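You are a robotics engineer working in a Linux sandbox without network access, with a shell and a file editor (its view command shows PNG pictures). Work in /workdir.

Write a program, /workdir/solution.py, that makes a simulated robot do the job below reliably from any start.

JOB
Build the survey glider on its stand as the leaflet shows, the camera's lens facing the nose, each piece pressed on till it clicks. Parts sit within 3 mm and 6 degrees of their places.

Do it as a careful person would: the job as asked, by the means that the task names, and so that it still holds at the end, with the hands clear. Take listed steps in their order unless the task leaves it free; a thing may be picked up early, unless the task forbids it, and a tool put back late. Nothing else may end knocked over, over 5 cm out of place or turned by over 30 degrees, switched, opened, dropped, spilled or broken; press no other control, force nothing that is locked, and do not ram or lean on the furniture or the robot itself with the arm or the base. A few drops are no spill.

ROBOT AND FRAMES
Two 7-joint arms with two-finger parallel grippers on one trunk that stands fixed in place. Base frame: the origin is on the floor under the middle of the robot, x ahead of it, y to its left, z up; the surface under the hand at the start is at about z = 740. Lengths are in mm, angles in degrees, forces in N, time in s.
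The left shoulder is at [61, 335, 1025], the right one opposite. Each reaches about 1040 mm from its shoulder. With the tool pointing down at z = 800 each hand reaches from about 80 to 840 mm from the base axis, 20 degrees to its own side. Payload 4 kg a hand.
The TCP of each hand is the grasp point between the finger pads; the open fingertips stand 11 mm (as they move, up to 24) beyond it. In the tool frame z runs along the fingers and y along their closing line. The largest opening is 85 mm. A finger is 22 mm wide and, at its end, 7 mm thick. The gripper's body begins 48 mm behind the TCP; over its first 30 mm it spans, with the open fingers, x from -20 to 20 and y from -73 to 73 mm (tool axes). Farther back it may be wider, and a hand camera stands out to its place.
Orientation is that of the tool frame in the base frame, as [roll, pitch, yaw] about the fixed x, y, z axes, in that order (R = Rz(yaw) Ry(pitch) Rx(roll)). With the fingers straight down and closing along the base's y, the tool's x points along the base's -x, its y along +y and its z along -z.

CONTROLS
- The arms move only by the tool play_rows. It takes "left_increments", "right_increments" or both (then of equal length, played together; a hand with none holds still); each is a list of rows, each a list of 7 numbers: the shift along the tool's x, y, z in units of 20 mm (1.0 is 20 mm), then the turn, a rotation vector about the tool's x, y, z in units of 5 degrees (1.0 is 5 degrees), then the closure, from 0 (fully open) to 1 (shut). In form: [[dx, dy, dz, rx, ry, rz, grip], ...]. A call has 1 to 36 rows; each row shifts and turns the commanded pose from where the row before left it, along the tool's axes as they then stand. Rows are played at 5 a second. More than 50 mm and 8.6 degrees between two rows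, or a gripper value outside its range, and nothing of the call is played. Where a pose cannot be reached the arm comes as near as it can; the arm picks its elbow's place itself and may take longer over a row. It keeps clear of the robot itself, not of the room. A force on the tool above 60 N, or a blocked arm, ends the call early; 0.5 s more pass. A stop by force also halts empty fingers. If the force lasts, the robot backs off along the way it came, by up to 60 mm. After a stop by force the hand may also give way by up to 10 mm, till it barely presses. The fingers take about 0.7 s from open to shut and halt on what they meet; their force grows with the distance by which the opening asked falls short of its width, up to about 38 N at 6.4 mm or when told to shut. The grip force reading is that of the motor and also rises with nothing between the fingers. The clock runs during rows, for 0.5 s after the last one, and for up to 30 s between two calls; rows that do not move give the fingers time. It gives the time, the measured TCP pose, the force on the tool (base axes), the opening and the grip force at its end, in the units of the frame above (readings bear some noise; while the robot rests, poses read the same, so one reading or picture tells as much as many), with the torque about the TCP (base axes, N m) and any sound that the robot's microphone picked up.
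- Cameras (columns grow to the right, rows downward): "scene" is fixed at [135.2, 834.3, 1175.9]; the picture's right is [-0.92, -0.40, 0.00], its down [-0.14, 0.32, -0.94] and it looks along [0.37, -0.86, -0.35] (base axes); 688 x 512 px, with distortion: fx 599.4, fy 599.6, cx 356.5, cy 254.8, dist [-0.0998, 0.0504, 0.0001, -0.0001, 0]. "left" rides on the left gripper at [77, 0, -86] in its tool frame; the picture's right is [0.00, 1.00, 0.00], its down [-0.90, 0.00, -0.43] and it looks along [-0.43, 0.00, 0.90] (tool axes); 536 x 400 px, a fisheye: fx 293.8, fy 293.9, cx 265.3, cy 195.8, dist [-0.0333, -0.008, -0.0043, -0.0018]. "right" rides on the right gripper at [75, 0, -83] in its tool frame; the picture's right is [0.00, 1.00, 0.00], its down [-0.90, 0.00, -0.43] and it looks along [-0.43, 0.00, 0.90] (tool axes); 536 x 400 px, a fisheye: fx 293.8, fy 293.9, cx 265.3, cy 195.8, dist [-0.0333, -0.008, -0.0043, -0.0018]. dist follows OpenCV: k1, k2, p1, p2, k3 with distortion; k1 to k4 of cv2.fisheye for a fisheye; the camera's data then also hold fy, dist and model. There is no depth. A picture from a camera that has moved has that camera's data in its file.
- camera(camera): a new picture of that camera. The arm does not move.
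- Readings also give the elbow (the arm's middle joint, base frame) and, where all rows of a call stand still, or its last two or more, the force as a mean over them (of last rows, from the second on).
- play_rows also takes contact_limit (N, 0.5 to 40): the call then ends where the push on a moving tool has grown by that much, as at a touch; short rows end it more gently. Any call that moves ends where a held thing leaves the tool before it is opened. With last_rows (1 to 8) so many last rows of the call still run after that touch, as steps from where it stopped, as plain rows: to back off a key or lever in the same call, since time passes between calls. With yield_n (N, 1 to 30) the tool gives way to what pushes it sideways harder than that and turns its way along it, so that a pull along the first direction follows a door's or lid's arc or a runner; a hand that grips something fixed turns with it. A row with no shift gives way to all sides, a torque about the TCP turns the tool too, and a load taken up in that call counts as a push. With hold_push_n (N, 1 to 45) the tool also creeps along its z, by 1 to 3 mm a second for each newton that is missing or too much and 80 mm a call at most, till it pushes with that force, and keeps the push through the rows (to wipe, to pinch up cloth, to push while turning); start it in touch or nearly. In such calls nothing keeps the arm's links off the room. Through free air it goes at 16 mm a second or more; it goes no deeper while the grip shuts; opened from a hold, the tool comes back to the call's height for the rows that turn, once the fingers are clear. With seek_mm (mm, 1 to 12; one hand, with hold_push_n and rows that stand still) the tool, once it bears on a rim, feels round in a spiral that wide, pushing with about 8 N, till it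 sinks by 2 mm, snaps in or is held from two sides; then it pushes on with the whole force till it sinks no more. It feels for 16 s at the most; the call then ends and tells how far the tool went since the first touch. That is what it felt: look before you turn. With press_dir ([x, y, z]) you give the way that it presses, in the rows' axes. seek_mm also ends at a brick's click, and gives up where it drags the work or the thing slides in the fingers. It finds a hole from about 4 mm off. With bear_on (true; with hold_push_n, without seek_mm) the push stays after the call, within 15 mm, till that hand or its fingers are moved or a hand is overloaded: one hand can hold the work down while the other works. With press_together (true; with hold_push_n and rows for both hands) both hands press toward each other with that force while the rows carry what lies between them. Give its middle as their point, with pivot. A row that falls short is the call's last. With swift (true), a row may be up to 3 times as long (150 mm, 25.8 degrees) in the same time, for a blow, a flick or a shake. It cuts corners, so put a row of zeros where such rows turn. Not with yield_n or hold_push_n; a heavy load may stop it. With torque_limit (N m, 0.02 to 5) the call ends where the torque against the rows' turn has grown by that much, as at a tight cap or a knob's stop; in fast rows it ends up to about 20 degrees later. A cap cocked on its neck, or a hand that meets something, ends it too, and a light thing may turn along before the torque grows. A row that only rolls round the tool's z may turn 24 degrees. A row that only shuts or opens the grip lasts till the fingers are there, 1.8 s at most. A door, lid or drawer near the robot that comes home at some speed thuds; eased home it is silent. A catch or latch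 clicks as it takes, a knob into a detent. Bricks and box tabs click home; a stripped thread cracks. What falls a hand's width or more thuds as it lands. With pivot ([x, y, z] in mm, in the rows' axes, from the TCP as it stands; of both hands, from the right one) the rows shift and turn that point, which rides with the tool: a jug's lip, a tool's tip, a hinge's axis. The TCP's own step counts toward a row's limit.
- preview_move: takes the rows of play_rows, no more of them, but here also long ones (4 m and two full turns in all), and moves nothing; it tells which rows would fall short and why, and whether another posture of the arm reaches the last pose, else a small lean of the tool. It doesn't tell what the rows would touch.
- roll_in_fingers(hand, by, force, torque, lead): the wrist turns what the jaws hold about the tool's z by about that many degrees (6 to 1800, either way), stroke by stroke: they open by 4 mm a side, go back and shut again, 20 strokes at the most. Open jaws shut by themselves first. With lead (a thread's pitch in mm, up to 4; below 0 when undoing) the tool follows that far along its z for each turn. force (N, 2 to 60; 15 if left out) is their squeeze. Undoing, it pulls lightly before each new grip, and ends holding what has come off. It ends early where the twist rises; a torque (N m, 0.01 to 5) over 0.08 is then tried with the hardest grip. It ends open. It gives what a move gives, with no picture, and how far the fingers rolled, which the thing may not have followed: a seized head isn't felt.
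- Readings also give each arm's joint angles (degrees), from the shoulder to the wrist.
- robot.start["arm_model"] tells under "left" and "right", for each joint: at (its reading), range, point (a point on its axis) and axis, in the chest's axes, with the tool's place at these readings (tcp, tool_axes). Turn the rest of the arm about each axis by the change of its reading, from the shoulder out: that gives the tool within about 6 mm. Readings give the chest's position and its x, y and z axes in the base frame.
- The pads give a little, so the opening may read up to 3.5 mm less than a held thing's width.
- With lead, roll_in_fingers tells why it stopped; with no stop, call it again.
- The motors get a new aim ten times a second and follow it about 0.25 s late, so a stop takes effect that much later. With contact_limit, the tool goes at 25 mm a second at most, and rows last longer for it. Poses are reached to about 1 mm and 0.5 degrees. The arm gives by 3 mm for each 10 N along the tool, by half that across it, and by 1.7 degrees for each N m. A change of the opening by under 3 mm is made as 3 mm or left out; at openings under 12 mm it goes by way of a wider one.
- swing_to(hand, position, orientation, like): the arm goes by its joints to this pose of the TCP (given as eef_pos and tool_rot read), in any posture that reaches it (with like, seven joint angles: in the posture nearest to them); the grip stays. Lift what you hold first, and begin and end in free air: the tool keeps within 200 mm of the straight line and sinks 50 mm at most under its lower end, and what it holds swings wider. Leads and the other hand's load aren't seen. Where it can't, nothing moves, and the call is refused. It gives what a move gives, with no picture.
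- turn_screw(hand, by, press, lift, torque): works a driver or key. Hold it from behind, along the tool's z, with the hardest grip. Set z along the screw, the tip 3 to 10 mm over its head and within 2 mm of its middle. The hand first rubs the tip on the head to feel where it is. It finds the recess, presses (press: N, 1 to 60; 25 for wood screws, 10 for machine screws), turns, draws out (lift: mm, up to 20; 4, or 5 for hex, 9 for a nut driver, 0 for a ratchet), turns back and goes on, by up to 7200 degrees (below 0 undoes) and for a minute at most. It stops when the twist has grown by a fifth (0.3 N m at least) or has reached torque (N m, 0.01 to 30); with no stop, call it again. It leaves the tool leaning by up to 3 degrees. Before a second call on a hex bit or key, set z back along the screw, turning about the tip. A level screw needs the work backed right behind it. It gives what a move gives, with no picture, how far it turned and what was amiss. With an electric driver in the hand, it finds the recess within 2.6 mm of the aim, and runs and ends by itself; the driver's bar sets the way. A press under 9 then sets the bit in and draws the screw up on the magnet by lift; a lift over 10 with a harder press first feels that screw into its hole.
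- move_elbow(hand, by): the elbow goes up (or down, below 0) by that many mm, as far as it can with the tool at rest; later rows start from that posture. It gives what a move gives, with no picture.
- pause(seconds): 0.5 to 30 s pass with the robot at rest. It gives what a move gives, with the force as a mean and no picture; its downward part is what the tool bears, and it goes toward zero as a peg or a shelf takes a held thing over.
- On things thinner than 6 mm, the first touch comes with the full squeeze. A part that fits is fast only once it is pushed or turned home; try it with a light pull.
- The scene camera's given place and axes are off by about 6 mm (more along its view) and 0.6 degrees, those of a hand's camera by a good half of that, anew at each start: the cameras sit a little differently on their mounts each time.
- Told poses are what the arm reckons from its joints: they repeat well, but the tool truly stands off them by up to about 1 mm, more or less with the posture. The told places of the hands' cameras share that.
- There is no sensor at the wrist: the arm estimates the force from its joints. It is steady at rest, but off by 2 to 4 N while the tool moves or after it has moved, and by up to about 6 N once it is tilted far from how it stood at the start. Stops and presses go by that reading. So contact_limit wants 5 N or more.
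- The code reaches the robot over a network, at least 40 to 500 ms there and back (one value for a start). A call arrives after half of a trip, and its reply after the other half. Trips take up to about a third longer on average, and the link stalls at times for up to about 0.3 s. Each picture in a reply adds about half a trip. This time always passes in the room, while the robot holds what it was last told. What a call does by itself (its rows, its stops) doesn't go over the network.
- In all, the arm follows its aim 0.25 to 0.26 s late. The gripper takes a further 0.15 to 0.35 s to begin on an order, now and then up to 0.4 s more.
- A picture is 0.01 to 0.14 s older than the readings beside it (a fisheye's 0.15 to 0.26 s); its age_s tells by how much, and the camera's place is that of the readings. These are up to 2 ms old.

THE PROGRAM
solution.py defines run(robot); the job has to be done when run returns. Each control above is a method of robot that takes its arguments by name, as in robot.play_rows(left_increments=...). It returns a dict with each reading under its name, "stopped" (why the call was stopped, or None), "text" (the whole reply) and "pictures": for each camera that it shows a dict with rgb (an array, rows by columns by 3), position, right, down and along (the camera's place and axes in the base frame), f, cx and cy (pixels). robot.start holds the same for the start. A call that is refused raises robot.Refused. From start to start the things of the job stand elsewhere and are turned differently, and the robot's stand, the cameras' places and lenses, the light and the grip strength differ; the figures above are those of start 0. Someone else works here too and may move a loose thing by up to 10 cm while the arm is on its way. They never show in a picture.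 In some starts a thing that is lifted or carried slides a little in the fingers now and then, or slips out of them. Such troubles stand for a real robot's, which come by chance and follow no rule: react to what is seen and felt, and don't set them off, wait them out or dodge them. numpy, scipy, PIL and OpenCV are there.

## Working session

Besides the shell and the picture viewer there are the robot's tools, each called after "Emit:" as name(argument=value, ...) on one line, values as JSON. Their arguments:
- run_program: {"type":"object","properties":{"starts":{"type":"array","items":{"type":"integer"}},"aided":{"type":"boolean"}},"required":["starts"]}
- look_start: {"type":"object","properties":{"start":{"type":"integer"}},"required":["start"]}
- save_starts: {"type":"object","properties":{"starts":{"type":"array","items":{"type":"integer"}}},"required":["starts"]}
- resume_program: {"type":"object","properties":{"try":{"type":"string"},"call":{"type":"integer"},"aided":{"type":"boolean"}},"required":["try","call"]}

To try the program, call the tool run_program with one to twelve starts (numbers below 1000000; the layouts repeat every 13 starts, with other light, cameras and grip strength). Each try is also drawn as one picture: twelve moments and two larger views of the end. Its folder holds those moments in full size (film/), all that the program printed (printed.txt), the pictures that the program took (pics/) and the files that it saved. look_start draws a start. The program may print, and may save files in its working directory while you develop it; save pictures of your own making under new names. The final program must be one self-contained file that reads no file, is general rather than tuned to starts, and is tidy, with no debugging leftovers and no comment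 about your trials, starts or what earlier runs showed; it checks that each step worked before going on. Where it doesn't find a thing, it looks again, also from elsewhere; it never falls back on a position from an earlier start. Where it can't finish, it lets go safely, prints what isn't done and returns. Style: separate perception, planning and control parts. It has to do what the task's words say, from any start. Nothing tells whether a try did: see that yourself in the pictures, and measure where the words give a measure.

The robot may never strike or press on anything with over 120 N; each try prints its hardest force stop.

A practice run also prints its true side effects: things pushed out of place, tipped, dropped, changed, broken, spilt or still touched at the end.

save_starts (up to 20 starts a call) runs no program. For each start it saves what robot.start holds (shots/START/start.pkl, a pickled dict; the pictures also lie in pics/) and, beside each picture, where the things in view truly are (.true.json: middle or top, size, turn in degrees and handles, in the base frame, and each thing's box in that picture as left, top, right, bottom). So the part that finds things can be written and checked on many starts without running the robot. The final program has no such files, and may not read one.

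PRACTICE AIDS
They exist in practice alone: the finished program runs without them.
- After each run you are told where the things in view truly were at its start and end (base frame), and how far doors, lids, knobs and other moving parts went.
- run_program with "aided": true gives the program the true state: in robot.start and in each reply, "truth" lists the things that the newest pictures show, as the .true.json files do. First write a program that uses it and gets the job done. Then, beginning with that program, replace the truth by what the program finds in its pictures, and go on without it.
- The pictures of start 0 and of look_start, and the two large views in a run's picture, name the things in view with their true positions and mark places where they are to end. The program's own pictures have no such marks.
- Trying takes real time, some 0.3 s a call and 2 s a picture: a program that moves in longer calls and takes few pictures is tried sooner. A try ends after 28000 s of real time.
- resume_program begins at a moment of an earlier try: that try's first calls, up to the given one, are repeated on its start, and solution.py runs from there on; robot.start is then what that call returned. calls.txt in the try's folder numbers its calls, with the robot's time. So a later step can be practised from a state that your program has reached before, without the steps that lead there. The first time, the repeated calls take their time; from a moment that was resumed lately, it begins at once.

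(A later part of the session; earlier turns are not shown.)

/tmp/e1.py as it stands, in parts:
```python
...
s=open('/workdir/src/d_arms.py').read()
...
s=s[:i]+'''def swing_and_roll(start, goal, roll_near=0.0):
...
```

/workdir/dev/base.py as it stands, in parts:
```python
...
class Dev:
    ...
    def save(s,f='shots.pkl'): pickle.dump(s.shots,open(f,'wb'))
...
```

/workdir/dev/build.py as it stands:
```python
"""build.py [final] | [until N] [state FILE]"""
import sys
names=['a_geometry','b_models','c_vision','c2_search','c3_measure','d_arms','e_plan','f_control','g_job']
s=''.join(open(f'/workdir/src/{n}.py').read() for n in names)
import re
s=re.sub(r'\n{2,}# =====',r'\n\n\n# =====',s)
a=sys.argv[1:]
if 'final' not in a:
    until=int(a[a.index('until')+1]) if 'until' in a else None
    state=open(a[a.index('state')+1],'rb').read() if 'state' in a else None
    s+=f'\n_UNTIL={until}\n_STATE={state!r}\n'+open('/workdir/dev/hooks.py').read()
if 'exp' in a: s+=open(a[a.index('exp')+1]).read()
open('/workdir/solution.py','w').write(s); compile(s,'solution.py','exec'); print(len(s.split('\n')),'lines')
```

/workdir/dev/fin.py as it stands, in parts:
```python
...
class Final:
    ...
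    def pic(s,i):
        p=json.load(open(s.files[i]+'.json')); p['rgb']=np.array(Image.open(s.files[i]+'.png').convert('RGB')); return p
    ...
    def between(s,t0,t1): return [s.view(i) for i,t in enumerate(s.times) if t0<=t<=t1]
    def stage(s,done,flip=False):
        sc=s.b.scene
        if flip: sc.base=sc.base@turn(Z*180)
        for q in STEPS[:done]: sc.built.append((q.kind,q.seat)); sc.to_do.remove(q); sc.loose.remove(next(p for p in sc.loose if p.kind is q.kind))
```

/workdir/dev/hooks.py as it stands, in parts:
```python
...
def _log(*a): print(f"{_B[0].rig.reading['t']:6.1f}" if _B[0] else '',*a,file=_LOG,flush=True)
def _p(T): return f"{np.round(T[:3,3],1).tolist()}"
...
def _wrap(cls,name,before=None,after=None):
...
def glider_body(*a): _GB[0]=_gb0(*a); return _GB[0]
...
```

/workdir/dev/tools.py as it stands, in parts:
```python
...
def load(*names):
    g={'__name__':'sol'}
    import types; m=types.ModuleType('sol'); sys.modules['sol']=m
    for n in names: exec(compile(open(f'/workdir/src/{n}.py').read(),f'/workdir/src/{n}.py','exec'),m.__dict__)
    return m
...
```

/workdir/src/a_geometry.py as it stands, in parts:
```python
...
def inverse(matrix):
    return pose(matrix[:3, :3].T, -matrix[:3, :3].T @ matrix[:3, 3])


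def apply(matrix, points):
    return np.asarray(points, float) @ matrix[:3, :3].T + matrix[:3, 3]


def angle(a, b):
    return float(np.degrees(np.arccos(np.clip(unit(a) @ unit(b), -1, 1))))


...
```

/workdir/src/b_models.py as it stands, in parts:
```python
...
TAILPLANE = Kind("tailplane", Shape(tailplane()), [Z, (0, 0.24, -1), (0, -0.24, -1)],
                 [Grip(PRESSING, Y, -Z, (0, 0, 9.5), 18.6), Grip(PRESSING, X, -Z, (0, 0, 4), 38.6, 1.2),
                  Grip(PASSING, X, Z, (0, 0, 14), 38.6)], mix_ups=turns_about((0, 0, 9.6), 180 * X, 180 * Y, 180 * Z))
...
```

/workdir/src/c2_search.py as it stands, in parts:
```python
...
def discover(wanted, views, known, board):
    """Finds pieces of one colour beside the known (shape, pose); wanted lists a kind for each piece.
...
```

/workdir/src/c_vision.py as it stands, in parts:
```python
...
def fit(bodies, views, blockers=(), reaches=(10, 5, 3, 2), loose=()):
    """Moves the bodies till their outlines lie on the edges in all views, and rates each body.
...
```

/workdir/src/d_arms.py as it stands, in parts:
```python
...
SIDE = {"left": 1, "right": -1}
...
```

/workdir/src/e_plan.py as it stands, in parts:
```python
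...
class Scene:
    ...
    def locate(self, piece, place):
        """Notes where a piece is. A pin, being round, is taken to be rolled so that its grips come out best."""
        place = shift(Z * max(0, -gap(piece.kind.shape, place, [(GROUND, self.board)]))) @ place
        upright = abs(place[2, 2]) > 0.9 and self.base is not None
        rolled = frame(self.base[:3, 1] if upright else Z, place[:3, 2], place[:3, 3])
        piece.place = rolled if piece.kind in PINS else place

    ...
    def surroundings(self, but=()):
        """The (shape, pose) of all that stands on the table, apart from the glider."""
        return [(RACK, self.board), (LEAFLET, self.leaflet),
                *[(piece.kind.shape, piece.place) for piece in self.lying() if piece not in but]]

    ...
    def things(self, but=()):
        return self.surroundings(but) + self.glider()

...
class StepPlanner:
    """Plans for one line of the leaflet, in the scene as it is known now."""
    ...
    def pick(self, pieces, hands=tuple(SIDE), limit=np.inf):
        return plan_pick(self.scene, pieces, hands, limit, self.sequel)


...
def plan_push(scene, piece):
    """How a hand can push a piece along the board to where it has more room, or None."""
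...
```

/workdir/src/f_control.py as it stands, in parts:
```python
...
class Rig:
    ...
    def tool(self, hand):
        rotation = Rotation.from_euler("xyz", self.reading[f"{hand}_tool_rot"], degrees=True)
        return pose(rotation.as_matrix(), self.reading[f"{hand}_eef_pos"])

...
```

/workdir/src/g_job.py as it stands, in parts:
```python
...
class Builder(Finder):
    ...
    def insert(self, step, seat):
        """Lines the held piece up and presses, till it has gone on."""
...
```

```bash
cd /workdir && cat src/e_plan.py | sed -n 1,225p
```

```text
# ======================================================================================================
# Planning: the scene, and ways through it
# ======================================================================================================

@dataclass(eq=False)
class Piece:
    """A loose piece. It has no place while it is missing or in a hand."""
    kind: Kind
    place: np.ndarray = None


@dataclass
class Hold:
    """A piece in a hand; inside is its pose in the tool frame. A doubtful one is to be put down and looked at anew."""
    hand: str
    piece: Piece
    inside: np.ndarray
    grip: Grip
    passed: bool = False
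    doubtful: bool = False


class Scene:
    """What is known of the workplace.

    base is the beam's frame on the stand, and built lists (kind, seat) in that frame; setbacks lists the
    (hand, pose) at which something has failed during the present step.
    """

    def __init__(self, arms):
        self.arms = arms
        self.board = self.leaflet = self.base = self.hold = None
        self.built, self.to_do, self.setbacks = [(STAND, (0, 0, -POST_HEIGHT))], list(STEPS), []
        self.loose = [Piece(kind) for kind in KINDS if kind is not STAND for _ in range(kind.count)]

    def lying(self):
        return [piece for piece in self.loose if piece.place is not None]

    def missing(self):
        return [piece for piece in self.loose if piece.place is None and not (self.hold and self.hold.piece is piece)]

    def locate(self, piece, place):
        """Notes where a piece is. A pin, being round, is taken to be rolled so that its grips come out best."""
        place = shift(Z * max(0, -gap(piece.kind.shape, place, [(GROUND, self.board)]))) @ place
        upright = abs(place[2, 2]) > 0.9 and self.base is not None
        rolled = frame(self.base[:3, 1] if upright else Z, place[:3, 2], place[:3, 3])
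        piece.place = rolled if piece.kind in PINS else place

    def mark_done(self, step, piece, seat):
        self.to_do.remove(step)
        self.setbacks.clear()
        self.loose.remove(piece)
        self.built.append((step.kind, step.seat))
        if step.kind is BEAM:
            self.base = self.base @ seat

    def wariness(self, hand, tool):
        """The cost of going back to about where this hand has had setbacks."""
        differences = [apart(tool, at) for which, at in self.setbacks if which == hand]
        return sum(2.5 * ramp(distance, 200, 120) * ramp(twist, 35, 5) for distance, twist in differences)

    def after(self, steps):
        """The scene with the pieces of these steps on the glider."""
        later = copy.copy(self)
        later.built = self.built + [(step.kind, step.seat) for step in steps]
        return later

    def surroundings(self, but=()):
        """The (shape, pose) of all that stands on the table, apart from the glider."""
        return [(RACK, self.board), (LEAFLET, self.leaflet),
                *[(piece.kind.shape, piece.place) for piece in self.lying() if piece not in but]]

    def glider(self):
        return [] if self.base is None else [(kind.shape, self.base @ shift(seat)) for kind, seat in self.built]

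    def things(self, but=()):
        return self.surroundings(but) + self.glider()

    def obstacles(self, but=()):
        return [(GROUND, self.board), *self.things(but)]

    def hand(self, hand, tool=None, opening=None):
        """The (shape, pose) of a hand and of what it holds; as it stands now, unless told otherwise."""
        tool = self.arms.tool(hand) if tool is None else tool
        parts = [(gripper(self.arms.opening(hand) if opening is None else opening), tool)]
        if self.hold and self.hold.hand == hand:
            parts.append((self.hold.piece.kind.shape, tool @ self.hold.inside))
        return parts


def arms_touch(tools):
    """Whether the two arms come too near each other with the hands at these poses."""
    lines = []
    for hand, tool in tools.items():
        arm = posture(hand, tool)
        joints = SHOULDER * [1, SIDE[hand], 1], arm.elbow, arm.wrist, apply(tool, -190 * Z)
        lines.append(np.vstack([np.linspace(a, b, 7) for a, b in zip(joints, joints[1:])]))
    return np.linalg.norm(lines[0][:, None] - lines[1], axis=2).min() < 140


def strain_at(hand, *tools):
    """The greatest strain of an arm at some poses; over 1 also if it would be too near the other arm at its home."""
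    strain = max(posture(hand, tool).strain for tool in tools)
    across = [tool for tool in tools if strain < 1 and SIDE[hand] * tool[1, 3] < 0]
    return strain + any(arms_touch({hand: tool, other(hand): home(other(hand))}) for tool in across)


def routes(scene, hand, goal, opening):
    """A few clear ways to a pose, each as a list of legs (pose, roll): the best roomy ones, then a narrow one."""
    yield from itertools.islice(clear_ways(scene, hand, goal, opening, 12), 3)
    yield from itertools.islice(clear_ways(scene, hand, goal, opening, 3), 1)


def clear_ways(scene, hand, goal, opening, clearance):
    """Ways to a pose that keep a clearance, or less near their ends if it is tight there; the shortest first.

    A held piece is carried low and over the board, so that it stays on the table if it should fall.
    """
    start, idle = scene.arms.tool(hand), scene.arms.tool(other(hand))
    obstacles = scene.obstacles() + scene.hand(other(hand))
    carrying = bool(scene.hold) and scene.hold.hand == hand

    def room(tool):
        return min(gap(shape, place, obstacles) for shape, place in scene.hand(hand, tool, opening))

    ends = [(tool, min(room(tool), clearance) - 1) for tool in (start, goal)]
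    crowded = arms_touch({hand: start, other(hand): idle})

    def passable(tool):
        margin = min(clearance, *[least + clearance * apart(tool, end)[0] / 100 for end, least in ends])
        near_start = np.linalg.norm(tool[:3, 3] - start[:3, 3]) < 120
        return room(tool) > margin and (crowded and near_start or not arms_touch({hand: tool, other(hand): idle}))

    def length(a, b, roll):
        twist = np.hypot(roll, angle(a[:3, 2], b[:3, 2]))
        height = max(0, (a[2, 3] + b[2, 3]) / 2 - 880)
        astray = max(0, beyond_board(b[:3, 3], scene.board, -50) - beyond_board(a[:3, 3], scene.board, -50))
        return max(np.linalg.norm(a[:3, 3] - b[:3, 3]), 3 * twist) + 80 + carrying * (2 * height + 15 * astray)

    stops = [goal, start, home(hand)]
    for end in (start, goal):
        inward = unit((SHOULDER * [1, SIDE[hand], 0] - end[:3, 3]) * [1, 1, 0])
        stops += [shift(Z * 45) @ end, shift(Z * 100) @ end, end @ shift(-Z * 80), shift(170 * Z + 110 * inward) @ end,
                  *[shift(70 * aside) @ end for aside in (X, -X, Y, -Y)], frame(end[:3, 1], -Z, end[:3, 3] + 50 * Z)]
    ahead = [0] + [length(stop, goal, swing_and_roll(stop, goal)[1]) for stop in stops[1:]]
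    queue = [(0.0, 0, 0.0, 1, 1, scene.arms.joints(hand), [])] * bool(passable(goal))
    reached, order = set(), itertools.count(1)
    while queue:
        _, _, cost, last, here, joints, legs = heapq.heappop(queue)
        if here in reached:
            continue
        if legs:
            poses = between(stops[last], stops[here], 20, 6, legs[-1][1])[1:]
            joints = settled(hand, follow(hand, joints, poses), stops[here])
            if joints is None or not all(map(passable, poses[::-1])):
                continue
        if here == 0:
            yield legs
            continue
        reached.add(here)
        for there in set(range(len(stops))) - reached:
            short = swing_and_roll(stops[here], stops[there])[1]
            for roll in [short] + [short - np.copysign(360, short)] * (abs(short) > 40):
                total, way = cost + length(stops[here], stops[there], roll), legs + [(stops[there], roll)]
                heapq.heappush(queue, (total + ahead[there], next(order), total, here, there, joints, way))


def viewpoints(scene, hand, mount, target, other_eye):
    """Poses from which a hand's camera sees a point from the side, across the other camera's sight; best first."""
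    obstacles, busy = scene.obstacles() + scene.hand(other(hand)), scene.arms.tool(other(hand))
    level, queue = np.array([1.0, 1, 0]), []
    for bearing, slope, distance in itertools.product(range(0, 360, 30), (22, 38), (180, 250)):
        sight = turn(Z * bearing) @ turn(Y * (90 + slope))
        eye = target - distance * sight[:3, 2]
        in_line = abs(unit(sight[:3, 2] * level) @ unit((target - other_eye) * level))
        reaching_over = ramp(SIDE[hand] * (eye - target)[1], 120, -60)
        cost = 0.6 * in_line + reaching_over + distance / 250 + slope / 80
        for roll, nod in itertools.product((0, 180, 70, -70, 125, -125), (8, 22, 36)):
            rotation = (sight @ turn(Z * roll) @ turn(Y * nod))[:3, :3]
            tool = pose(rotation, eye - rotation @ mount[:3, 3])
            arm = posture(hand, tool)
            if arm.strain < 0.8 and abs(arm.wrist[1]) < 560 and arm.wrist[2] > 960:
                effort = 1.5 * arm.strain + abs(nod - 15) / 100 + apart(tool, scene.arms.tool(hand))[1] / 400
                queue.append((cost + effort + scene.wariness(hand, tool), tool))
    marks = target + np.array(list(itertools.product((-8, 8), (-8, 8), (-12, 10))))
    for _, tool in sorted(queue, key=lambda entry: entry[0]):
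        shape, eye = gripper(FULL_OPENING), apply(tool, mount[:3, 3])
        if (apply(tool, shape.corners)[:, 2].min() > BOARD_TOP + 70 and gap(shape, tool, obstacles, 25) > 20
                and not arms_touch({hand: tool, other(hand): busy})
                and hidden(eye, marks, [(fingers(FULL_OPENING), tool), *obstacles]).mean() < 0.3):
            yield tool


def search_rounds(scene, first):
    """Two lists of (hand, pose) from which to look over the board; those near a point come first.

    The first list also looks in under the wings, and the second is lower.
    """
    slanting = [station for shape, place in scene.glider() if shape in (GREEN_WING.shape, RED_WING.shape)
                for station in close_stations(apply(place, shape.centre), 160)]
    for height, spots, more in ((260, ((50, 310), (-40, 190), (50, 70), (-40, -40)), slanting),
                                (190, ((-70, 330), (70, 210), (-70, 90), (70, -30), (-30, -190)), [])):
        points = [(hand, apply(scene.board, (x, y * SIDE[hand], height))) for hand in SIDE for x, y in spots]
        stations = [(hand, pose(home(hand)[:3, :3], (min(x, 620), y, z))) for hand, (x, y, z) in points] + more
        yield sorted(stations, key=lambda station: np.linalg.norm((apply(station[1], -60 * X) - first)[:2]))


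def close_stations(spot, reach=45):
    """Some (hand, pose) from which to look down at a spot from near by, from that far before and behind it."""
    hand = "left" if spot[1] > 0 else "right"
    tools = [pose(home(hand)[:3, :3], (spot[0] + x, spot[1] + y * SIDE[hand], BOARD_TOP + 140))
             for x, y in ((-reach, 105), (reach, 105), (reach, 15), (-reach, 15))]
    return [(hand, tool) for tool in tools if strain_at(hand, tool) < 0.92]


def hidden(eye, points, things):
    """Which points something hides from the eye, not counting what lies just around them."""
    return first_hit(eye, unit(points - eye), things) < np.linalg.norm(points - eye, axis=1) - 28


# ======================================================================================================
# Planning: picking, passing, seating, pushing and putting down
# ======================================================================================================
```

```bash
cd /workdir && cat dev/replay.py; cat > dev/c67.py <<'EOF'
import sys; sys.path.insert(0,'/workdir/dev')
from fin import *
import sol
F=Final('035_start67'); b=F.b; sc=b.scene
print(sc.base.round(2)); print([(p.kind.name,None if p.place is None else apply(p.place,p.kind.shape.centre).round().tolist()) for p in sc.loose])
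V=F.between(841,842)
best=None
for flip in (0,1):
    G=Final('035_start67'); G.stage(10,flip); s=G.b.scene
    g=glider_body(s.built,s.base); fit([g],V,s.surroundings()); print(flip,g.support,g.evidence)
    if best is None or g.evidence>best[0]: best=(g.evidence,flip,g.place)
F.stage(10,best[1]); sc.base=best[2]
tp=[p for p in sc.loose if p.kind is TAILPLANE][0]; old=tp.place; tp.place=None
for t0,t1 in ((852,856),(862,866),(862,871),(862,879)):
    tp.place=None; V=F.between(t0,t1); t=time.process_time()
    r=discover([TAILPLANE],V,sc.things(),sc.board); print(t0,t1,len(V),[(round(tr,2),apply(q,k.shape.centre).round(1).tolist(),q[:3,2].round(2)) for tr,k,q in r],round(time.process_time()-t,1))
sc.locate(tp,r[0][2])
pl=StepPlanner(sc,sc.to_do[0]).pick([tp]); print('pick',pl and pl.cost)
pu=plan_push(sc,tp); print('push',pu and (pu.cost,pu.hand,pu.way.round(),angle(pu.tool[:3,2],-Z)))
print('rel',apply(inverse(sc.base)@tp.place,TAILPLANE.shape.centre).round())
pickle.dump(dict(board=sc.board,leaflet=sc.leaflet,base=sc.base,done=10,loose=[(p.kind.name,p.place if p is not tp else None) for p in sc.loose],told=F.told,mount=b.eyes.mount,green=b.eyes.green,aim=None,closure=dict.fromkeys(SIDE,0.),call=512,lost=old[:3,3],tp=tp.place,old=old),open('/workdir/dev/st67.pkl','wb'))
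EOF
python3 dev/c67.py
```

```text
"""helpers to replay sights offline"""
from tools import *
S=load('a_geometry','b_models','c_vision','c2_search','c3_measure','d_arms','e_plan','f_control','g_job'); from sol import *
import glob
def run_dir(p): return sorted(glob.glob(f'/workdir/runs/{p}*'))[-1]
def records(f):
    f=open(f,'rb')
    while True:
        try: yield pickle.load(f)
        except EOFError: return
class Fake:
    def __init__(s,reading,pics): s.start=reading; s.pics=list(pics)
    def camera(s,camera):
        p=s.pics.pop(0)[camera]; return {'pictures':{camera:{**p,'rgb':cv2.imdecode(p['rgb'],1) if p['rgb'].ndim<3 else p['rgb']}}}
def builder(st,pics=()):
    b=Builder.__new__(Builder); b.rig=Rig(Fake(st['reading'],pics)); b.eyes=Eyes.__new__(Eyes); e=b.eyes; e.rig=b.rig; e.told,e.mount,e.green=st['told'],st['mount'],st['green']
    sc=b.scene=Scene(b.rig); sc.board,sc.leaflet,sc.base=st['board'],st['leaflet'],st['base']; sc.built+=[(q.kind,q.seat) for q in STEPS[:st['done']]]; sc.to_do=STEPS[st['done']:]
    sc.loose=[Piece([k for k in KINDS if k.name==n][0],p) for n,p in st['loose']]
    if st.get('hold'): h,i,ins,gi,ps=st['hold']; sc.hold=Hold(h,sc.loose[i],ins,sc.loose[i].kind.grips[gi],ps)
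    b.false_finds=[]; b.moved_aside=[]
    return b
[[  1.    -0.    -0.   658.76]
 [  0.     1.     0.    -9.39]
 [  0.    -0.     1.   799.2 ]
 [  0.     0.     0.     1.  ]]
[('green-tipped wing', [743.0, 246.0, 763.0]), ('red-tipped wing', [747.0, -209.0, 765.0]), ('tailplane', [671.0, -214.0, 760.0]), ('beam', [680.0, 65.0, 759.0]), ('fin', [579.0, 303.0, 758.0]), ('wing clamp', [572.0, 228.0, 759.0]), ('camera pod', [661.0, 251.0, 764.0]), ('canopy', [612.0, 164.0, 760.0]), ('long pin', [529.0, 143.0, 756.0]), ('long pin', [523.0, -360.0, 757.0]), ('long pin', [650.0, -367.0, 759.0]), ('long pin', [613.0, -191.0, 758.0]), ('short pin', [586.0, -298.0, 757.0]), ('short pin', [641.0, -310.0, 756.0])]
0 0.5633879643321005 1996.7216858694958
1 0.17156893510858584 -1623.612230271396
852 856 2 [] 1.5
862 866 2 [] 2.5
862 871 3 [] 5.0
862 879 4 [(0.69, [699.9, -185.2, 803.6], array([0.82, 0.05, 0.57]))] 9.2
pick None
push (np.float64(0.500308435980404), 'right', array([-105.,    0.,    0.]), 45.00000000000001)
rel [  40. -177.   11.]
```

```bash
cd /workdir && sed -n 225,580p src/e_plan.py
```

```text
PASSING_COST, PUTTING_DOWN_COST, NUDGING_COST, PUSHING_COST = 2.0, 8.0, 14.0, 22.0
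OVERHANGING = (GREEN_WING, RED_WING, TAILPLANE)


@dataclass
class Seating:
    """seat is the piece's pose in the beam's frame."""
    cost: float
    seat: np.ndarray


@dataclass
class Meeting:
    """place is where the piece is held out; grasp is how the other hand takes it."""
    cost: float
    place: np.ndarray
    grasp: Grasp


@dataclass
class Spot:
    """place is where the piece is laid."""
    cost: float
    place: np.ndarray


@dataclass
class Pick:
    """The hand goes to the tool pose along its fingers, with these at this opening."""
    cost: float
    hand: str
    piece: Piece
    grasp: Grasp
    tool: np.ndarray
    opening: float


@dataclass
class Push:
    """The hand goes to the tool pose along its shut fingers, and then shifts by way along the board."""
    cost: float
    hand: str
    piece: Piece
    tool: np.ndarray
    way: np.ndarray


def backed_off(tool, opening, things):
    """The nearest pose back along the fingers at which they are clear of all things, as if they were shut too."""
    poses = [tool @ shift(-Z * back) for back in range(30, 101, 10)]
    return next((at for at in poses if all(gap(gripper(o), at, things) > 11 for o in (0, opening))), poses[-1])


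def lookout(scene, hand, pick):
    """A pose above a grasp and a little aside, for a first close look."""
    poses = [pick.tool @ shift((0, aside, -back)) for back in (80, 115, 55) for aside in (35, -35, 0)]
    for at in poses:
        if strain_at(hand, at) < 0.85 and gap(gripper(FULL_OPENING), at, scene.obstacles()) > 12:
            return at
    return backed_off(pick.tool, FULL_OPENING, scene.things())


def on_line(tool, goal):
    """Whether a hand has only to go along its fingers to get to a pose."""
    return np.linalg.norm(apply(inverse(goal), tool[:3, 3])[:2]) < 3 and apart(tool, goal)[1] < 4


def gripped(grasp, before):
    """A piece's pose in the tool frame once the pads have squared and centred it, from the pose before."""
    planned = inverse(grasp.tool)
    tips = apply(grasp.tool, Z * fingertip(grasp.grip.width))
    return shift((apply(before, tips) - apply(planned, tips)) * [1, 0, 1]) @ planned


def nearest_grasp(hold):
    """The grasp that a hold was meant to be."""
    return min((grasp for grasp in hold.piece.kind.grasps if grasp.grip is hold.grip),
               key=lambda grasp: sum(apart(grasp.tool, inverse(hold.inside))))


def cheapest(options):
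    return min((option for option in options if option), key=lambda option: option.cost, default=None)


class StepPlanner:
    """Plans for one line of the leaflet, in the scene as it is known now."""

    def __init__(self, scene, step):
        self.scene, self.step, self.kind = scene, step, step.kind
        self.seatings, self.sequels = {}, {}

    def seating(self, hand, inside, width):
        """How a hand that holds the piece like this can press it on, or None."""
        obstacles, found = self.scene.obstacles(), []
        for twin in STAND.twins if self.kind is BEAM else self.kind.twins:
            seat = shift(self.step.seat) @ twin
            tool = self.scene.base @ seat @ inverse(inside)
            lean = angle(tool[:3, 2], -Z)
            strain = strain_at(hand, tool, shift(Z * (self.step.stroke + 25)) @ tool) if lean < 35 else np.inf
            if strain < 0.92:
                rooms = [min(gap(gripper(o), shift(Z * height) @ tool, obstacles, 4) for o in (width, width + 10))
                         for height in (0, 7)]
                if rooms[1] > 0.5:
                    cost = 2 * strain ** 2 + lean / 60 + 1.5 * ramp(rooms[0], 2, -1) + self.scene.wariness(hand, tool)
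                    cost += 0.6 * crowding(self.scene, self.scene.base @ seat) if self.kind is BEAM else 0
                    found.append(Seating(cost, seat))
        return cheapest(found)

    def seating_with(self, hand, grasp):
        if (hand, grasp.family) not in self.seatings:
            self.seatings[hand, grasp.family] = self.seating(hand, inverse(grasp.tool), grasp.grip.width)
        return self.seatings[hand, grasp.family]

    def meeting(self, giver, inside, width, near):
        """How a hand that holds the piece like this can pass it to the other one for seating, or None."""
        giving, best = inverse(inside), None
        grips = [(gripper(width), giving), (gripper(width + 12), giving)]
        options = [(grasp.cost + seating.cost, grasp) for grasp in self.kind.grasps
                   if grasp.grip.use == PRESSING and angle(grasp.tool[:3, 2], giving[:3, 2]) > 65
                   and (seating := self.seating_with(other(giver), grasp))]
        for cost, grasp in sorted(options, key=lambda option: option[0]):
            if best and cost > best.cost - 0.8:
                break
            room = gap(gripper(grasp.grip.width), grasp.tool, grips, 6)
            if room > 2 and (room := gap(gripper(grasp.grip.width + 14), grasp.tool, grips, room)) > 2:
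                cost += (6 - room) / 4
                tools, limit = {giver: giving, other(giver): grasp.tool}, best.cost - cost if best else np.inf
                if spot := self.meeting_place(tools, near, limit):
                    best = Meeting(cost + spot[0], spot[1], grasp)
        return best

    def meeting_place(self, tools, near, limit):
        """The (cost, pose) of the piece, low over the board, at which both hands can hold it like this.

        None if there is none that costs less than the limit.
        """
        left, right = tools["left"][:3, 2], tools["right"][:3, 2]
        vee = inverse(frame(right - left, 0.01 * tools["left"][:3, 0] - left - right, self.kind.shape.centre))
        points = apply(self.scene.board, box((-50, 20), (-240, -170, 170, 240), (100, 150, 210)))
        tilts = box((0, 25, -25, 50, -50), (0, 20, 45), (0, 15, -15))
        options = [(np.linalg.norm((point - near)[:2]) / 600 + (point[2] - BOARD_TOP - 100) / 100
                    + np.abs(tilt).sum() / 200, point, *tilt) for point in points for tilt in tilts]
        obstacles, best = self.scene.obstacles(), None
        for cost, point, swing, pitch, roll in sorted(options, key=lambda option: option[0]):
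            if cost > limit - 0.15:
                break
            place = shift(point) @ turn(Z * swing) @ turn(-Y * pitch) @ turn(X * roll) @ vee
            held, strain = {hand: place @ tool for hand, tool in tools.items()}, 0.0
            for hand, back in itertools.product(SIDE, (0, 70)):
                strain = strain if strain > 0.8 else max(strain, posture(hand, held[hand] @ shift(-Z * back)).strain)
            cost += 2 * strain ** 2 + sum(self.scene.wariness(hand, tool) for hand, tool in held.items())
            if strain > 0.8 or cost > limit or arms_touch(held):
                continue
            shapes = [(self.kind.shape, place), *[(gripper(50), tool) for tool in held.values()]]
            if all(gap(shape, at, obstacles, 25) > 20 and apply(at, shape.corners)[:, 2].min() > BOARD_TOP + 45
                   for shape, at in shapes):
                best, limit = (cost, place), cost
        return best

    def sequel(self, hand, grasp, near):
        """What it costs to get the piece seated once this hand holds it like this."""
        if (hand, grasp.family) not in self.sequels:
            grip, cost = grasp.grip, PUTTING_DOWN_COST
            if grip.use == PRESSING and (seating := self.seating_with(hand, grasp)):
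                cost = seating.cost
            elif grip.use != SHIFTING and (meeting := self.meeting(hand, inverse(grasp.tool), grip.width, near)):
                cost = PASSING_COST + meeting.cost
            self.sequels[hand, grasp.family] = cost
        return self.sequels[hand, grasp.family]

    def pick(self, pieces, hands=tuple(SIDE), limit=np.inf):
        return plan_pick(self.scene, pieces, hands, limit, self.sequel)


def approach(scene, hand, piece, grasp):
    """How a hand can take a lying piece with this grasp, or None.

    At a cost, the fingers may grip higher up to stay above what lies beside it, get only a small bite of it, or
    nudge other loose pieces; and the glider may hide it from the hand's camera.
    """
    width, planned, itself = grasp.grip.width, piece.place @ grasp.tool, [(piece.kind.shape, piece.place)]
    strain = strain_at(hand, planned, planned @ shift(-Z * 60))
    sunk = max(0.0, -gap(gripper(width), planned, [(GROUND, scene.board)]))
    if sunk > 4 or strain > 0.92:
        return None
    fixed, found = [(BOARD_EDGE, scene.board), *scene.things(but=scene.loose)], []
    for rise in (0, 3, 7.5, 10):
        tool = shift(Z * (sunk + rise)) @ planned
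        if (any(pick.cost < NUDGING_COST for pick in found)
                or (bite := piece.kind.bite(inverse(piece.place) @ tool, width)) < 6):
            break
        for spare in (16, 9):
            opening = min(width + spare, FULL_OPENING)
            way = [(gripper(opening), tool @ shift(-Z * back)) for back in (0, 20, 45)] + [(gripper(width), tool)]
            if all(gap(shape, at, fixed, 2) > 1 for shape, at in way) and gap(*way[0], itself, 2) > 1:
                room = min(gap(shape, at, scene.things(but=[piece]), 7) for shape, at in way)
                cost = grasp.cost + 2 * strain ** 2 + sunk / 4 + rise / 2 + (spare < 16) / 2 + 8 * ramp(bite, 33, 18)
                cost += scene.wariness(hand, tool) + (7 - room) / 4 + NUDGING_COST * (room < 1.5)
                found += [Pick(cost, hand, piece, grasp, tool, opening)] * (room > -6)
    if best := cheapest(found):
        unseen = hidden(apply(best.tool @ shift(-Z * 40), HAND_EYE), apply(piece.place, piece.kind.core), fixed)
        best.cost += PUSHING_COST * ramp(unseen.mean(), 0.6, 0.9)
    return best


def way_out(scene, hand):
    """Where to take a piece that has just been gripped so that it comes clear in a straight line; up if it can."""
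    tool, things = scene.arms.tool(hand), scene.things()
    back = unit(-tool[:3, 2] * [1, 1, 0])
    ways = [30 * Z, 45 * Z, 60 * Z, *[height * Z + far * back for far in (45, 80) for height in (25, 8)]]
    for way in ways:
        rooms = np.array([[gap(shape, place, things, 5) for shape, place in scene.hand(hand, shift(share * way) @ tool)]
                          for share in np.linspace(0, 1, 7)])
        if (rooms > np.minimum(rooms[0], 2) - 1.5).all() and (rooms[-1] > 4).all():
            return shift(way) @ tool
    return shift(ways[0]) @ tool


def plan_pick(scene, pieces, hands=tuple(SIDE), limit=np.inf, sequel=None):
    """The best way to take one of these pieces, or None; sequel gives the cost of what has to follow a grasp."""
    options, best = [], None
    for piece, grasp in [(piece, grasp) for piece in pieces for grasp in piece.kind.grasps]:
        tool = piece.place @ grasp.tool
        lean = angle(tool[:3, 2], -Z)
        for hand in hands if lean < 50 else ():
            effort = lean / 40 + 4 * (lean > 36) + max(0, -SIDE[hand] * tool[1, 3]) / 300
            effort += apart(tool, scene.arms.tool(hand))[1] / 400
            least = effort + grasp.cost + 2 * posture(hand, tool).strain ** 2
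            least += (PUTTING_DOWN_COST, PASSING_COST, 0)[grasp.grip.use] if sequel else 0
            options.append((least, effort, hand, piece, grasp))
    for least, effort, hand, piece, grasp in sorted(options, key=lambda option: option[0]):
        if least > (best.cost - 0.3 if best else limit):
            break
        if (pick := approach(scene, hand, piece, grasp)) and not (best and pick.cost + effort > best.cost):
            pick.cost += effort + (sequel(hand, grasp, piece.place[:3, 3]) if sequel else 0)
            best = cheapest([best, pick])
    return best if best and best.cost < limit else None


def planner_for(scene, kind):
    return StepPlanner(scene, next(step for step in scene.to_do if step.kind is kind))


@functools.lru_cache(None)
def shadow(step):
    """The room from a seated piece down to the board, in the beam's frame."""
    corners = step.kind.shape.corners + step.seat
    low, high = corners.min(0), corners.max(0)
    return Shape([Solid(None, box((low[0], high[0]), (low[1], high[1]), (-POST_HEIGHT, high[2])), 6)])


def crowding(scene, base):
    """How much the pieces that are needed after the wings would lie in their shadow, with the beam at this pose."""
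    shadows = [(shadow(step), base) for step in STEPS if step.kind in (GREEN_WING, RED_WING)]
    return sum(ramp(gap(piece.kind.shape, piece.place, shadows, 60), 60, 10) for piece in scene.lying()
               if piece.kind not in (BEAM, *PINS, GREEN_WING))


def overshadowed(scene, step, pieces):
    """One of these pieces that would be hard to take once this step is done, or None."""
    later = scene.after([step])
    for piece in pieces if step.kind in OVERHANGING else ():
        room = gap(piece.kind.shape, piece.place, [(shadow(step), scene.base)], 80)
        if room < 80 and (now := planner_for(scene, piece.kind).pick([piece])):
            if room < 15 or not planner_for(later, piece.kind).pick([piece], limit=now.cost + 1.0):
                return piece
    return None


def blocking(scene, wanted, pieces):
    """One of these pieces that can be taken, and that keeps the fingers from one of the wanted ones, or None."""
    for target, piece in itertools.product(wanted, pieces):
        if piece is not target and gap(piece.kind.shape, piece.place, [(target.kind.shape, target.place)], 60) < 60:
            without = copy.copy(scene)
            without.loose = [other_piece for other_piece in scene.loose if other_piece is not piece]
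            if plan_pick(without, [target], limit=NUDGING_COST) and plan_pick(scene, [piece], limit=NUDGING_COST):
                return piece
    return None


def slides(scene, piece, direction):
    """How far a piece can slide in a direction without nearing the board's edge, as (cost, way) for each 15 mm."""
    shape, obstacles, found = piece.kind.shape, scene.obstacles(but=[piece]), []
    shadows = [(shadow(step), scene.base) for step in STEPS if step.kind in OVERHANGING and step not in scene.to_do]
    middle, tight = apply(piece.place, shape.centre), gap(shape, piece.place, obstacles, 0) - 1
    for length in range(15, 151, 15):
        place = shift(direction * length) @ piece.place
        astray = beyond_board(np.array([middle, apply(place, shape.centre)]), scene.board, -50)
        if gap(shape, place, obstacles) < tight or astray[1] > astray[0]:
            break
        room = gap(shape, place, scene.things(but=[piece]) + shadows, 50)
        found.append((length / 100 + 4 * ramp(length, 45, 15) - room / 12, direction * length))
    return found


def pushers(piece, direction):
    """Some (cost, pose) of shut fingers just behind a piece that is to go in a direction, upright and leaning."""
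    skin = apply(piece.place, np.vstack([solid.skin for solid in piece.kind.shape.solids]))
    middle = apply(piece.place, piece.kind.shape.centre)
    for lean, half, height in itertools.product((0, 18, -18, 33, -33, 45, -45), (0, 180), (5, 13)):
        tips = frame(direction, -Z, (*middle[:2], skin[:, 2].min() + height + 11 * abs(np.sin(np.radians(lean)))))
        tips = tips @ turn(Z * half) @ turn(Y * lean)
        across, _, beyond = apply(inverse(tips), skin).T
        if len(met := skin[(np.abs(across) < 9) & (beyond < -2)]):
            behind = shift(direction * (((met - middle) @ direction).min() - 17))
            yield abs(lean) / 40 + height / 15, behind @ tips @ shift(-Z * fingertip(0))


def plan_push(scene, piece):
    """How a hand can push a piece along the board to where it has more room, or None."""
    options, best, others = [], None, scene.obstacles(but=[piece])
    for bearing in range(0, 360, 15):
        direction = turn(Z * bearing)[:3, 0]
        if ways := slides(scene, piece, direction):
            options += [(effort + min(cost for cost, _ in ways), effort, tool, ways)
                        for effort, tool in pushers(piece, direction)]
    for least, effort, tool, ways in sorted(options, key=lambda option: option[0]):
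        if best and least > best.cost - 0.3:
            break
        entry = [tool @ shift(-Z * back) for back in (0, 20, 45)]
        hands = [hand for hand in SIDE if strain_at(hand, *entry) < 0.92]
        if hands and all(gap(gripper(0), at, scene.obstacles(), 4) > 3.5 for at in entry):
            for cost, way in itertools.takewhile(lambda w: gap(gripper(0), shift(w[1]) @ tool, others, 4) > 3.5, ways):
                for hand in hands:
                    if (strain := strain_at(hand, tool, shift(way) @ tool)) < 0.92:
                        total = cost + effort + 2 * strain ** 2 + scene.wariness(hand, tool)
                        best = cheapest([best, Push(total, hand, piece, tool, way)])
    return best


def plan_put_down(scene, spacing, clearance):
    """A free spot on the board for the held piece, if possible one from which it can be used in its turn; or None.

    The spots that are tried lie that many millimetres and degrees apart.
    """
    hold, kind, here = scene.hold, scene.hold.piece.kind, scene.arms.tool(scene.hold.hand)
    step = planner_for(scene, kind).step
    planner = StepPlanner(scene.after(scene.to_do[:scene.to_do.index(step)]), step)
    shadows = [(shadow(earlier), scene.base) for earlier in STEPS[:STEPS.index(step)] if earlier.kind in OVERHANGING]
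    rest = kind.resting(kind.way_up(-inverse(hold.inside)[:3, 2]))
    places = [scene.board @ shift((x, y, 0)) @ turn(Z * yaw) @ rest for x in range(-120, 121, spacing)
              for y in range(-345, 346, spacing) for yaw in range(0, 360, spacing)]
    things, found = scene.things(), []
    for place in sorted(places, key=lambda place: np.dot(apart(place @ inverse(hold.inside), here), (1, 0.5))):
        tool = place @ inverse(hold.inside)
        if (over_board(apply(place, kind.shape.corners), scene.board, -clearance).all()
                and (room := gap(kind.shape, place, things, 22)) > clearance and strain_at(hold.hand, tool) < 0.7
                and gap(gripper(hold.grip.width + 16), tool, things) > 0.67 * clearance):
            shade = 20 - gap(kind.shape, place, shadows, 20)
            pick = shade < 15 and planner.pick([Piece(kind, place)])
            cost = (pick.cost if pick else 2 * NUDGING_COST) + (22 - room + shade) / 5
            found.append(Spot(cost + 2 * scene.wariness(hold.hand, tool), place))
            if found[-1].cost < PASSING_COST + 2.5 or len(found) > 150:
                break
    return cheapest(found)
```

```bash
cd /workdir && cat > /tmp/m.py <<'EOF'
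import sys; sys.path.insert(0,'/workdir/dev')
from fin import *
F=Final('035_start67')
idx=[i for i,t in enumerate(F.times) if 850<=t<=915]
ims=[]
for i in idx[:12]:
    im=F.pic(i)['rgb'].copy(); cv2.putText(im,f'{F.times[i]} {F.files[i][-5:]}',(5,20),0,.7,(255,255,0),2); ims.append(im)
while len(ims)%3: ims.append(ims[0]*0)
Image.fromarray(np.vstack([np.hstack(ims[i:i+3]) for i in range(0,len(ims),3)])).save('/tmp/m.png')
EOF
python3 /tmp/m.py
```

```text
(no output)
```

View /tmp/m.png

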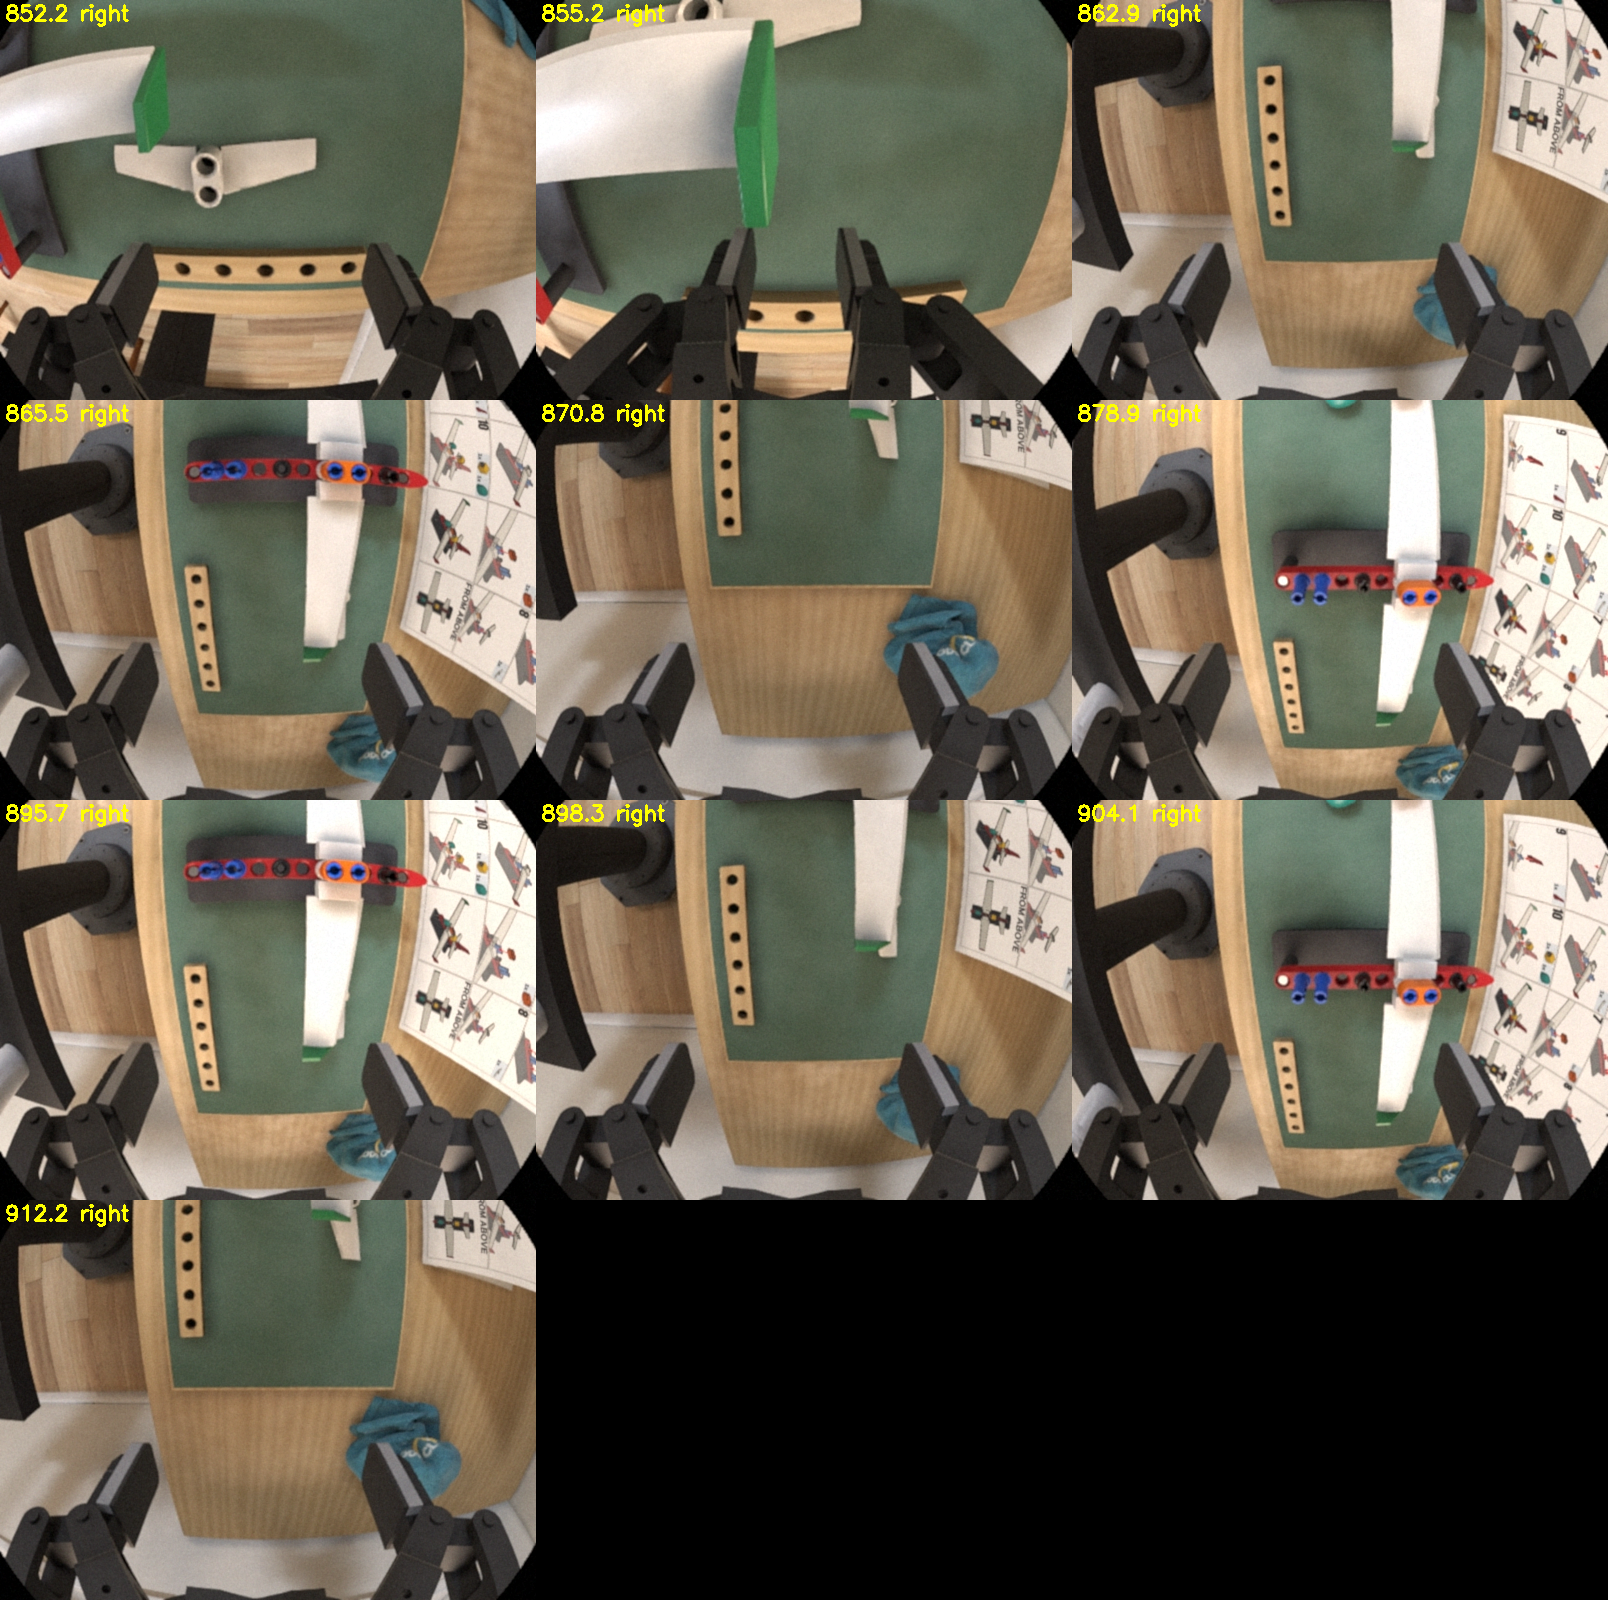

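```bash
cd /workdir && python3 - <<'EOF'
import pickle
st=pickle.load(open('dev/st67.pkl','rb')); st['call']=520; pickle.dump(st,open('dev/st67.pkl','wb'))
EOF
cat >> dev/hooks.py <<'EOF'
_wrap(Builder,'push_clear',before=lambda s,p:_log(' push',p.hand,p.piece.kind.name,_p(p.piece.place),_p(p.tool),'lean',round(angle(p.tool[:3,2],-Z)),'way',p.way.round().tolist(),f'c{p.cost:.1f}'))
EOF
python3 dev/build.py until 11 state dev/st67.pkl
```

```text
2864 lines
```

Emit:
resume_program(try="035_start67", call=520)

```text
start 67: the program ran to its end; ended at 6527 s after 813 calls; force stops 0; side effects: none; picture: runs/036_start67/film.png
truly, at the start (base frame, mm): glider stand middle [658.0, -10.0, 783.0], turned -90.0 degrees; fuselage beam middle [679.0, 64.0, 759.0], turned 89.0 degrees; long jumbo pin middle [528.0, 143.0, 756.0], turned -63.0 degrees; long jumbo pin middle [612.0, -193.0, 756.0], turned 60.0 degrees; long jumbo pin middle [522.0, -362.0, 756.0], turned 11.0 degrees; long jumbo pin middle [649.0, -368.0, 756.0], turned -60.0 degrees; short jumbo pin middle [639.0, -311.0, 756.0], turned -76.0 degrees; short jumbo pin middle [585.0, -298.0, 756.0], turned 65.0 degrees; green-tipped wing middle [743.0, 246.0, 762.0], turned -88.0 degrees; red-tipped wing middle [748.0, -210.0, 762.0], turned -92.0 degrees; wing clamp middle [571.0, 228.0, 759.0], turned -114.0 degrees; tailplane middle [670.0, -215.0, 759.0], turned -87.0 degrees; tail fin middle [579.0, 303.0, 756.0], turned 167.0 degrees; canopy middle [611.0, 163.0, 760.0], turned -51.0 degrees; camera pod middle [660.0, 251.0, 764.0], turned 54.0 degrees; glider board middle [650.0, -10.0, 750.0], turned -90.0 degrees
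truly, at the end (base frame, mm): glider stand middle [658.0, -10.0, 783.0], turned -90.0 degrees; fuselage beam middle [669.0, -10.0, 809.0], turned 90.0 degrees; long jumbo pin middle [598.0, -10.0, 828.0], turned -102.0 degrees; long jumbo pin middle [578.0, -10.0, 828.0], turned -78.0 degrees; long jumbo pin middle [698.0, -10.0, 828.0], turned -76.0 degrees; long jumbo pin middle [678.0, -10.0, 828.0], turned -77.0 degrees; short jumbo pin middle [638.0, -10.0, 818.0], turned 173.0 degrees; short jumbo pin middle [738.0, -10.0, 818.0], turned -79.0 degrees; green-tipped wing middle [688.0, -100.0, 832.0], turned 91.0 degrees; red-tipped wing middle [687.0, 81.0, 832.0], turned 90.0 degrees; wing clamp middle [688.0, -10.0, 848.0], turned -89.0 degrees; tailplane middle [711.0, -162.0, 759.0], turned -89.0 degrees; tail fin middle [579.0, 303.0, 756.0], turned 167.0 degrees; canopy middle [620.0, 187.0, 760.0], turned -61.0 degrees; camera pod middle [660.0, 251.0, 764.0], turned 54.0 degrees
tailplane: the fingers can't get at the tailplane
tailplane: the fingers can't get at the tailplane
tailplane: the fingers can't get at the tailplane
tailplane: the fingers can't get at the tailplane
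tailplane: the fingers can't get at the tailplane
tailplane: the fingers can't get at the tailplane
tailplane: the fingers can't get at the tailplane
tailplane: the fingers can't get at the tailplane
tailplane: the fingers can't get at the tailplane
tailplane: the fingers can't get at the tailplane
Stopping: dev: too many mishaps.
Not done: tailplane, fin, canopy, camera pod.
```

```bash
cd /workdir; head -80 runs/036_start67/log.txt; ls runs/036_start67 | head -30
```

```text
 864.5 == tailplane cpu 1 mem 92
 864.5    state 10 call 523
 864.5  search ['tailplane']
 869.6   not found tailplane  
 875.0   not found tailplane  
 882.1   not found tailplane  
 922.3   found tailplane [709.7, -161.0, 749.3] [-0.04 -0.01  1.  ]
 929.1  search ['tailplane']
 935.0   not found tailplane  
 940.6   not found tailplane  
 947.9   not found tailplane  
 985.5   not found tailplane  
1022.9   not found tailplane  
1055.8   not found tailplane  
1091.7   not found tailplane  
1124.4   not found tailplane  
1157.2   not found tailplane  
1189.8   not found tailplane  
1222.6   not found tailplane  
1222.6   not found tailplane  
1222.6   not found tailplane  
1258.6   not found tailplane  
1281.5   not found tailplane  
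1314.8   not found tailplane  
1352.8   not found tailplane  
1389.5   not found tailplane  
1389.5   not found tailplane  
1425.6   not found tailplane  
1458.2   not found tailplane  
1490.9   not found tailplane  
1490.9   not found tailplane  
1490.9   found tailplane [709.2, -161.0, 749.0] [-0.02  0.    1.  ]
1523.8  search ['tailplane']
1529.7   not found tailplane  
1536.1   not found tailplane  
1544.3   not found tailplane  
1575.9   not found tailplane  
1613.2   not found tailplane  
1646.0   not found tailplane  
1681.9   not found tailplane  
1714.6   not found tailplane  
1747.4   not found tailplane  
1780.1   not found tailplane  
1812.9   not found tailplane  
1812.9   not found tailplane  
1812.9   not found tailplane  
1848.8   not found tailplane  
1876.0   not found tailplane  
1909.3   not found tailplane  
1947.2   not found tailplane  
1983.9   not found tailplane  
1983.9   not found tailplane  
2020.0   not found tailplane  
2052.7   not found tailplane  
2085.3   not found tailplane  
2085.3   not found tailplane  
2085.3   found tailplane [709.5, -160.9, 749.1] [-0.01  0.01  1.  ]
2118.2  search ['tailplane']
2124.2   not found tailplane  
2129.7   not found tailplane  
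2136.5   not found tailplane  
2173.8   not found tailplane  
2211.1   not found tailplane  
2243.9   not found tailplane  
2279.8   not found tailplane  
2312.4   not found tailplane  
2345.4   not found tailplane  
2378.0   not found tailplane  
2410.8   not found tailplane  
2410.8   not found tailplane  
2410.8   not found tailplane  
2446.8   not found tailplane  
2471.2   not found tailplane  
2504.4   not found tailplane  
2542.3   not found tailplane  
2579.1   not found tailplane  
2579.1   not found tailplane  
2615.1   not found tailplane  
2647.8   not found tailplane  
2680.4   not found tailplane  
calls.pkl
calls.txt
film
film.png
log.txt
mishap_1.pkl
mishap_10.pkl
mishap_2.pkl
mishap_3.pkl
mishap_4.pkl
mishap_5.pkl
mishap_6.pkl
mishap_7.pkl
mishap_8.pkl
mishap_9.pkl
pics
printed.txt
sights.pkl
solution.py
state_10.pkl
```

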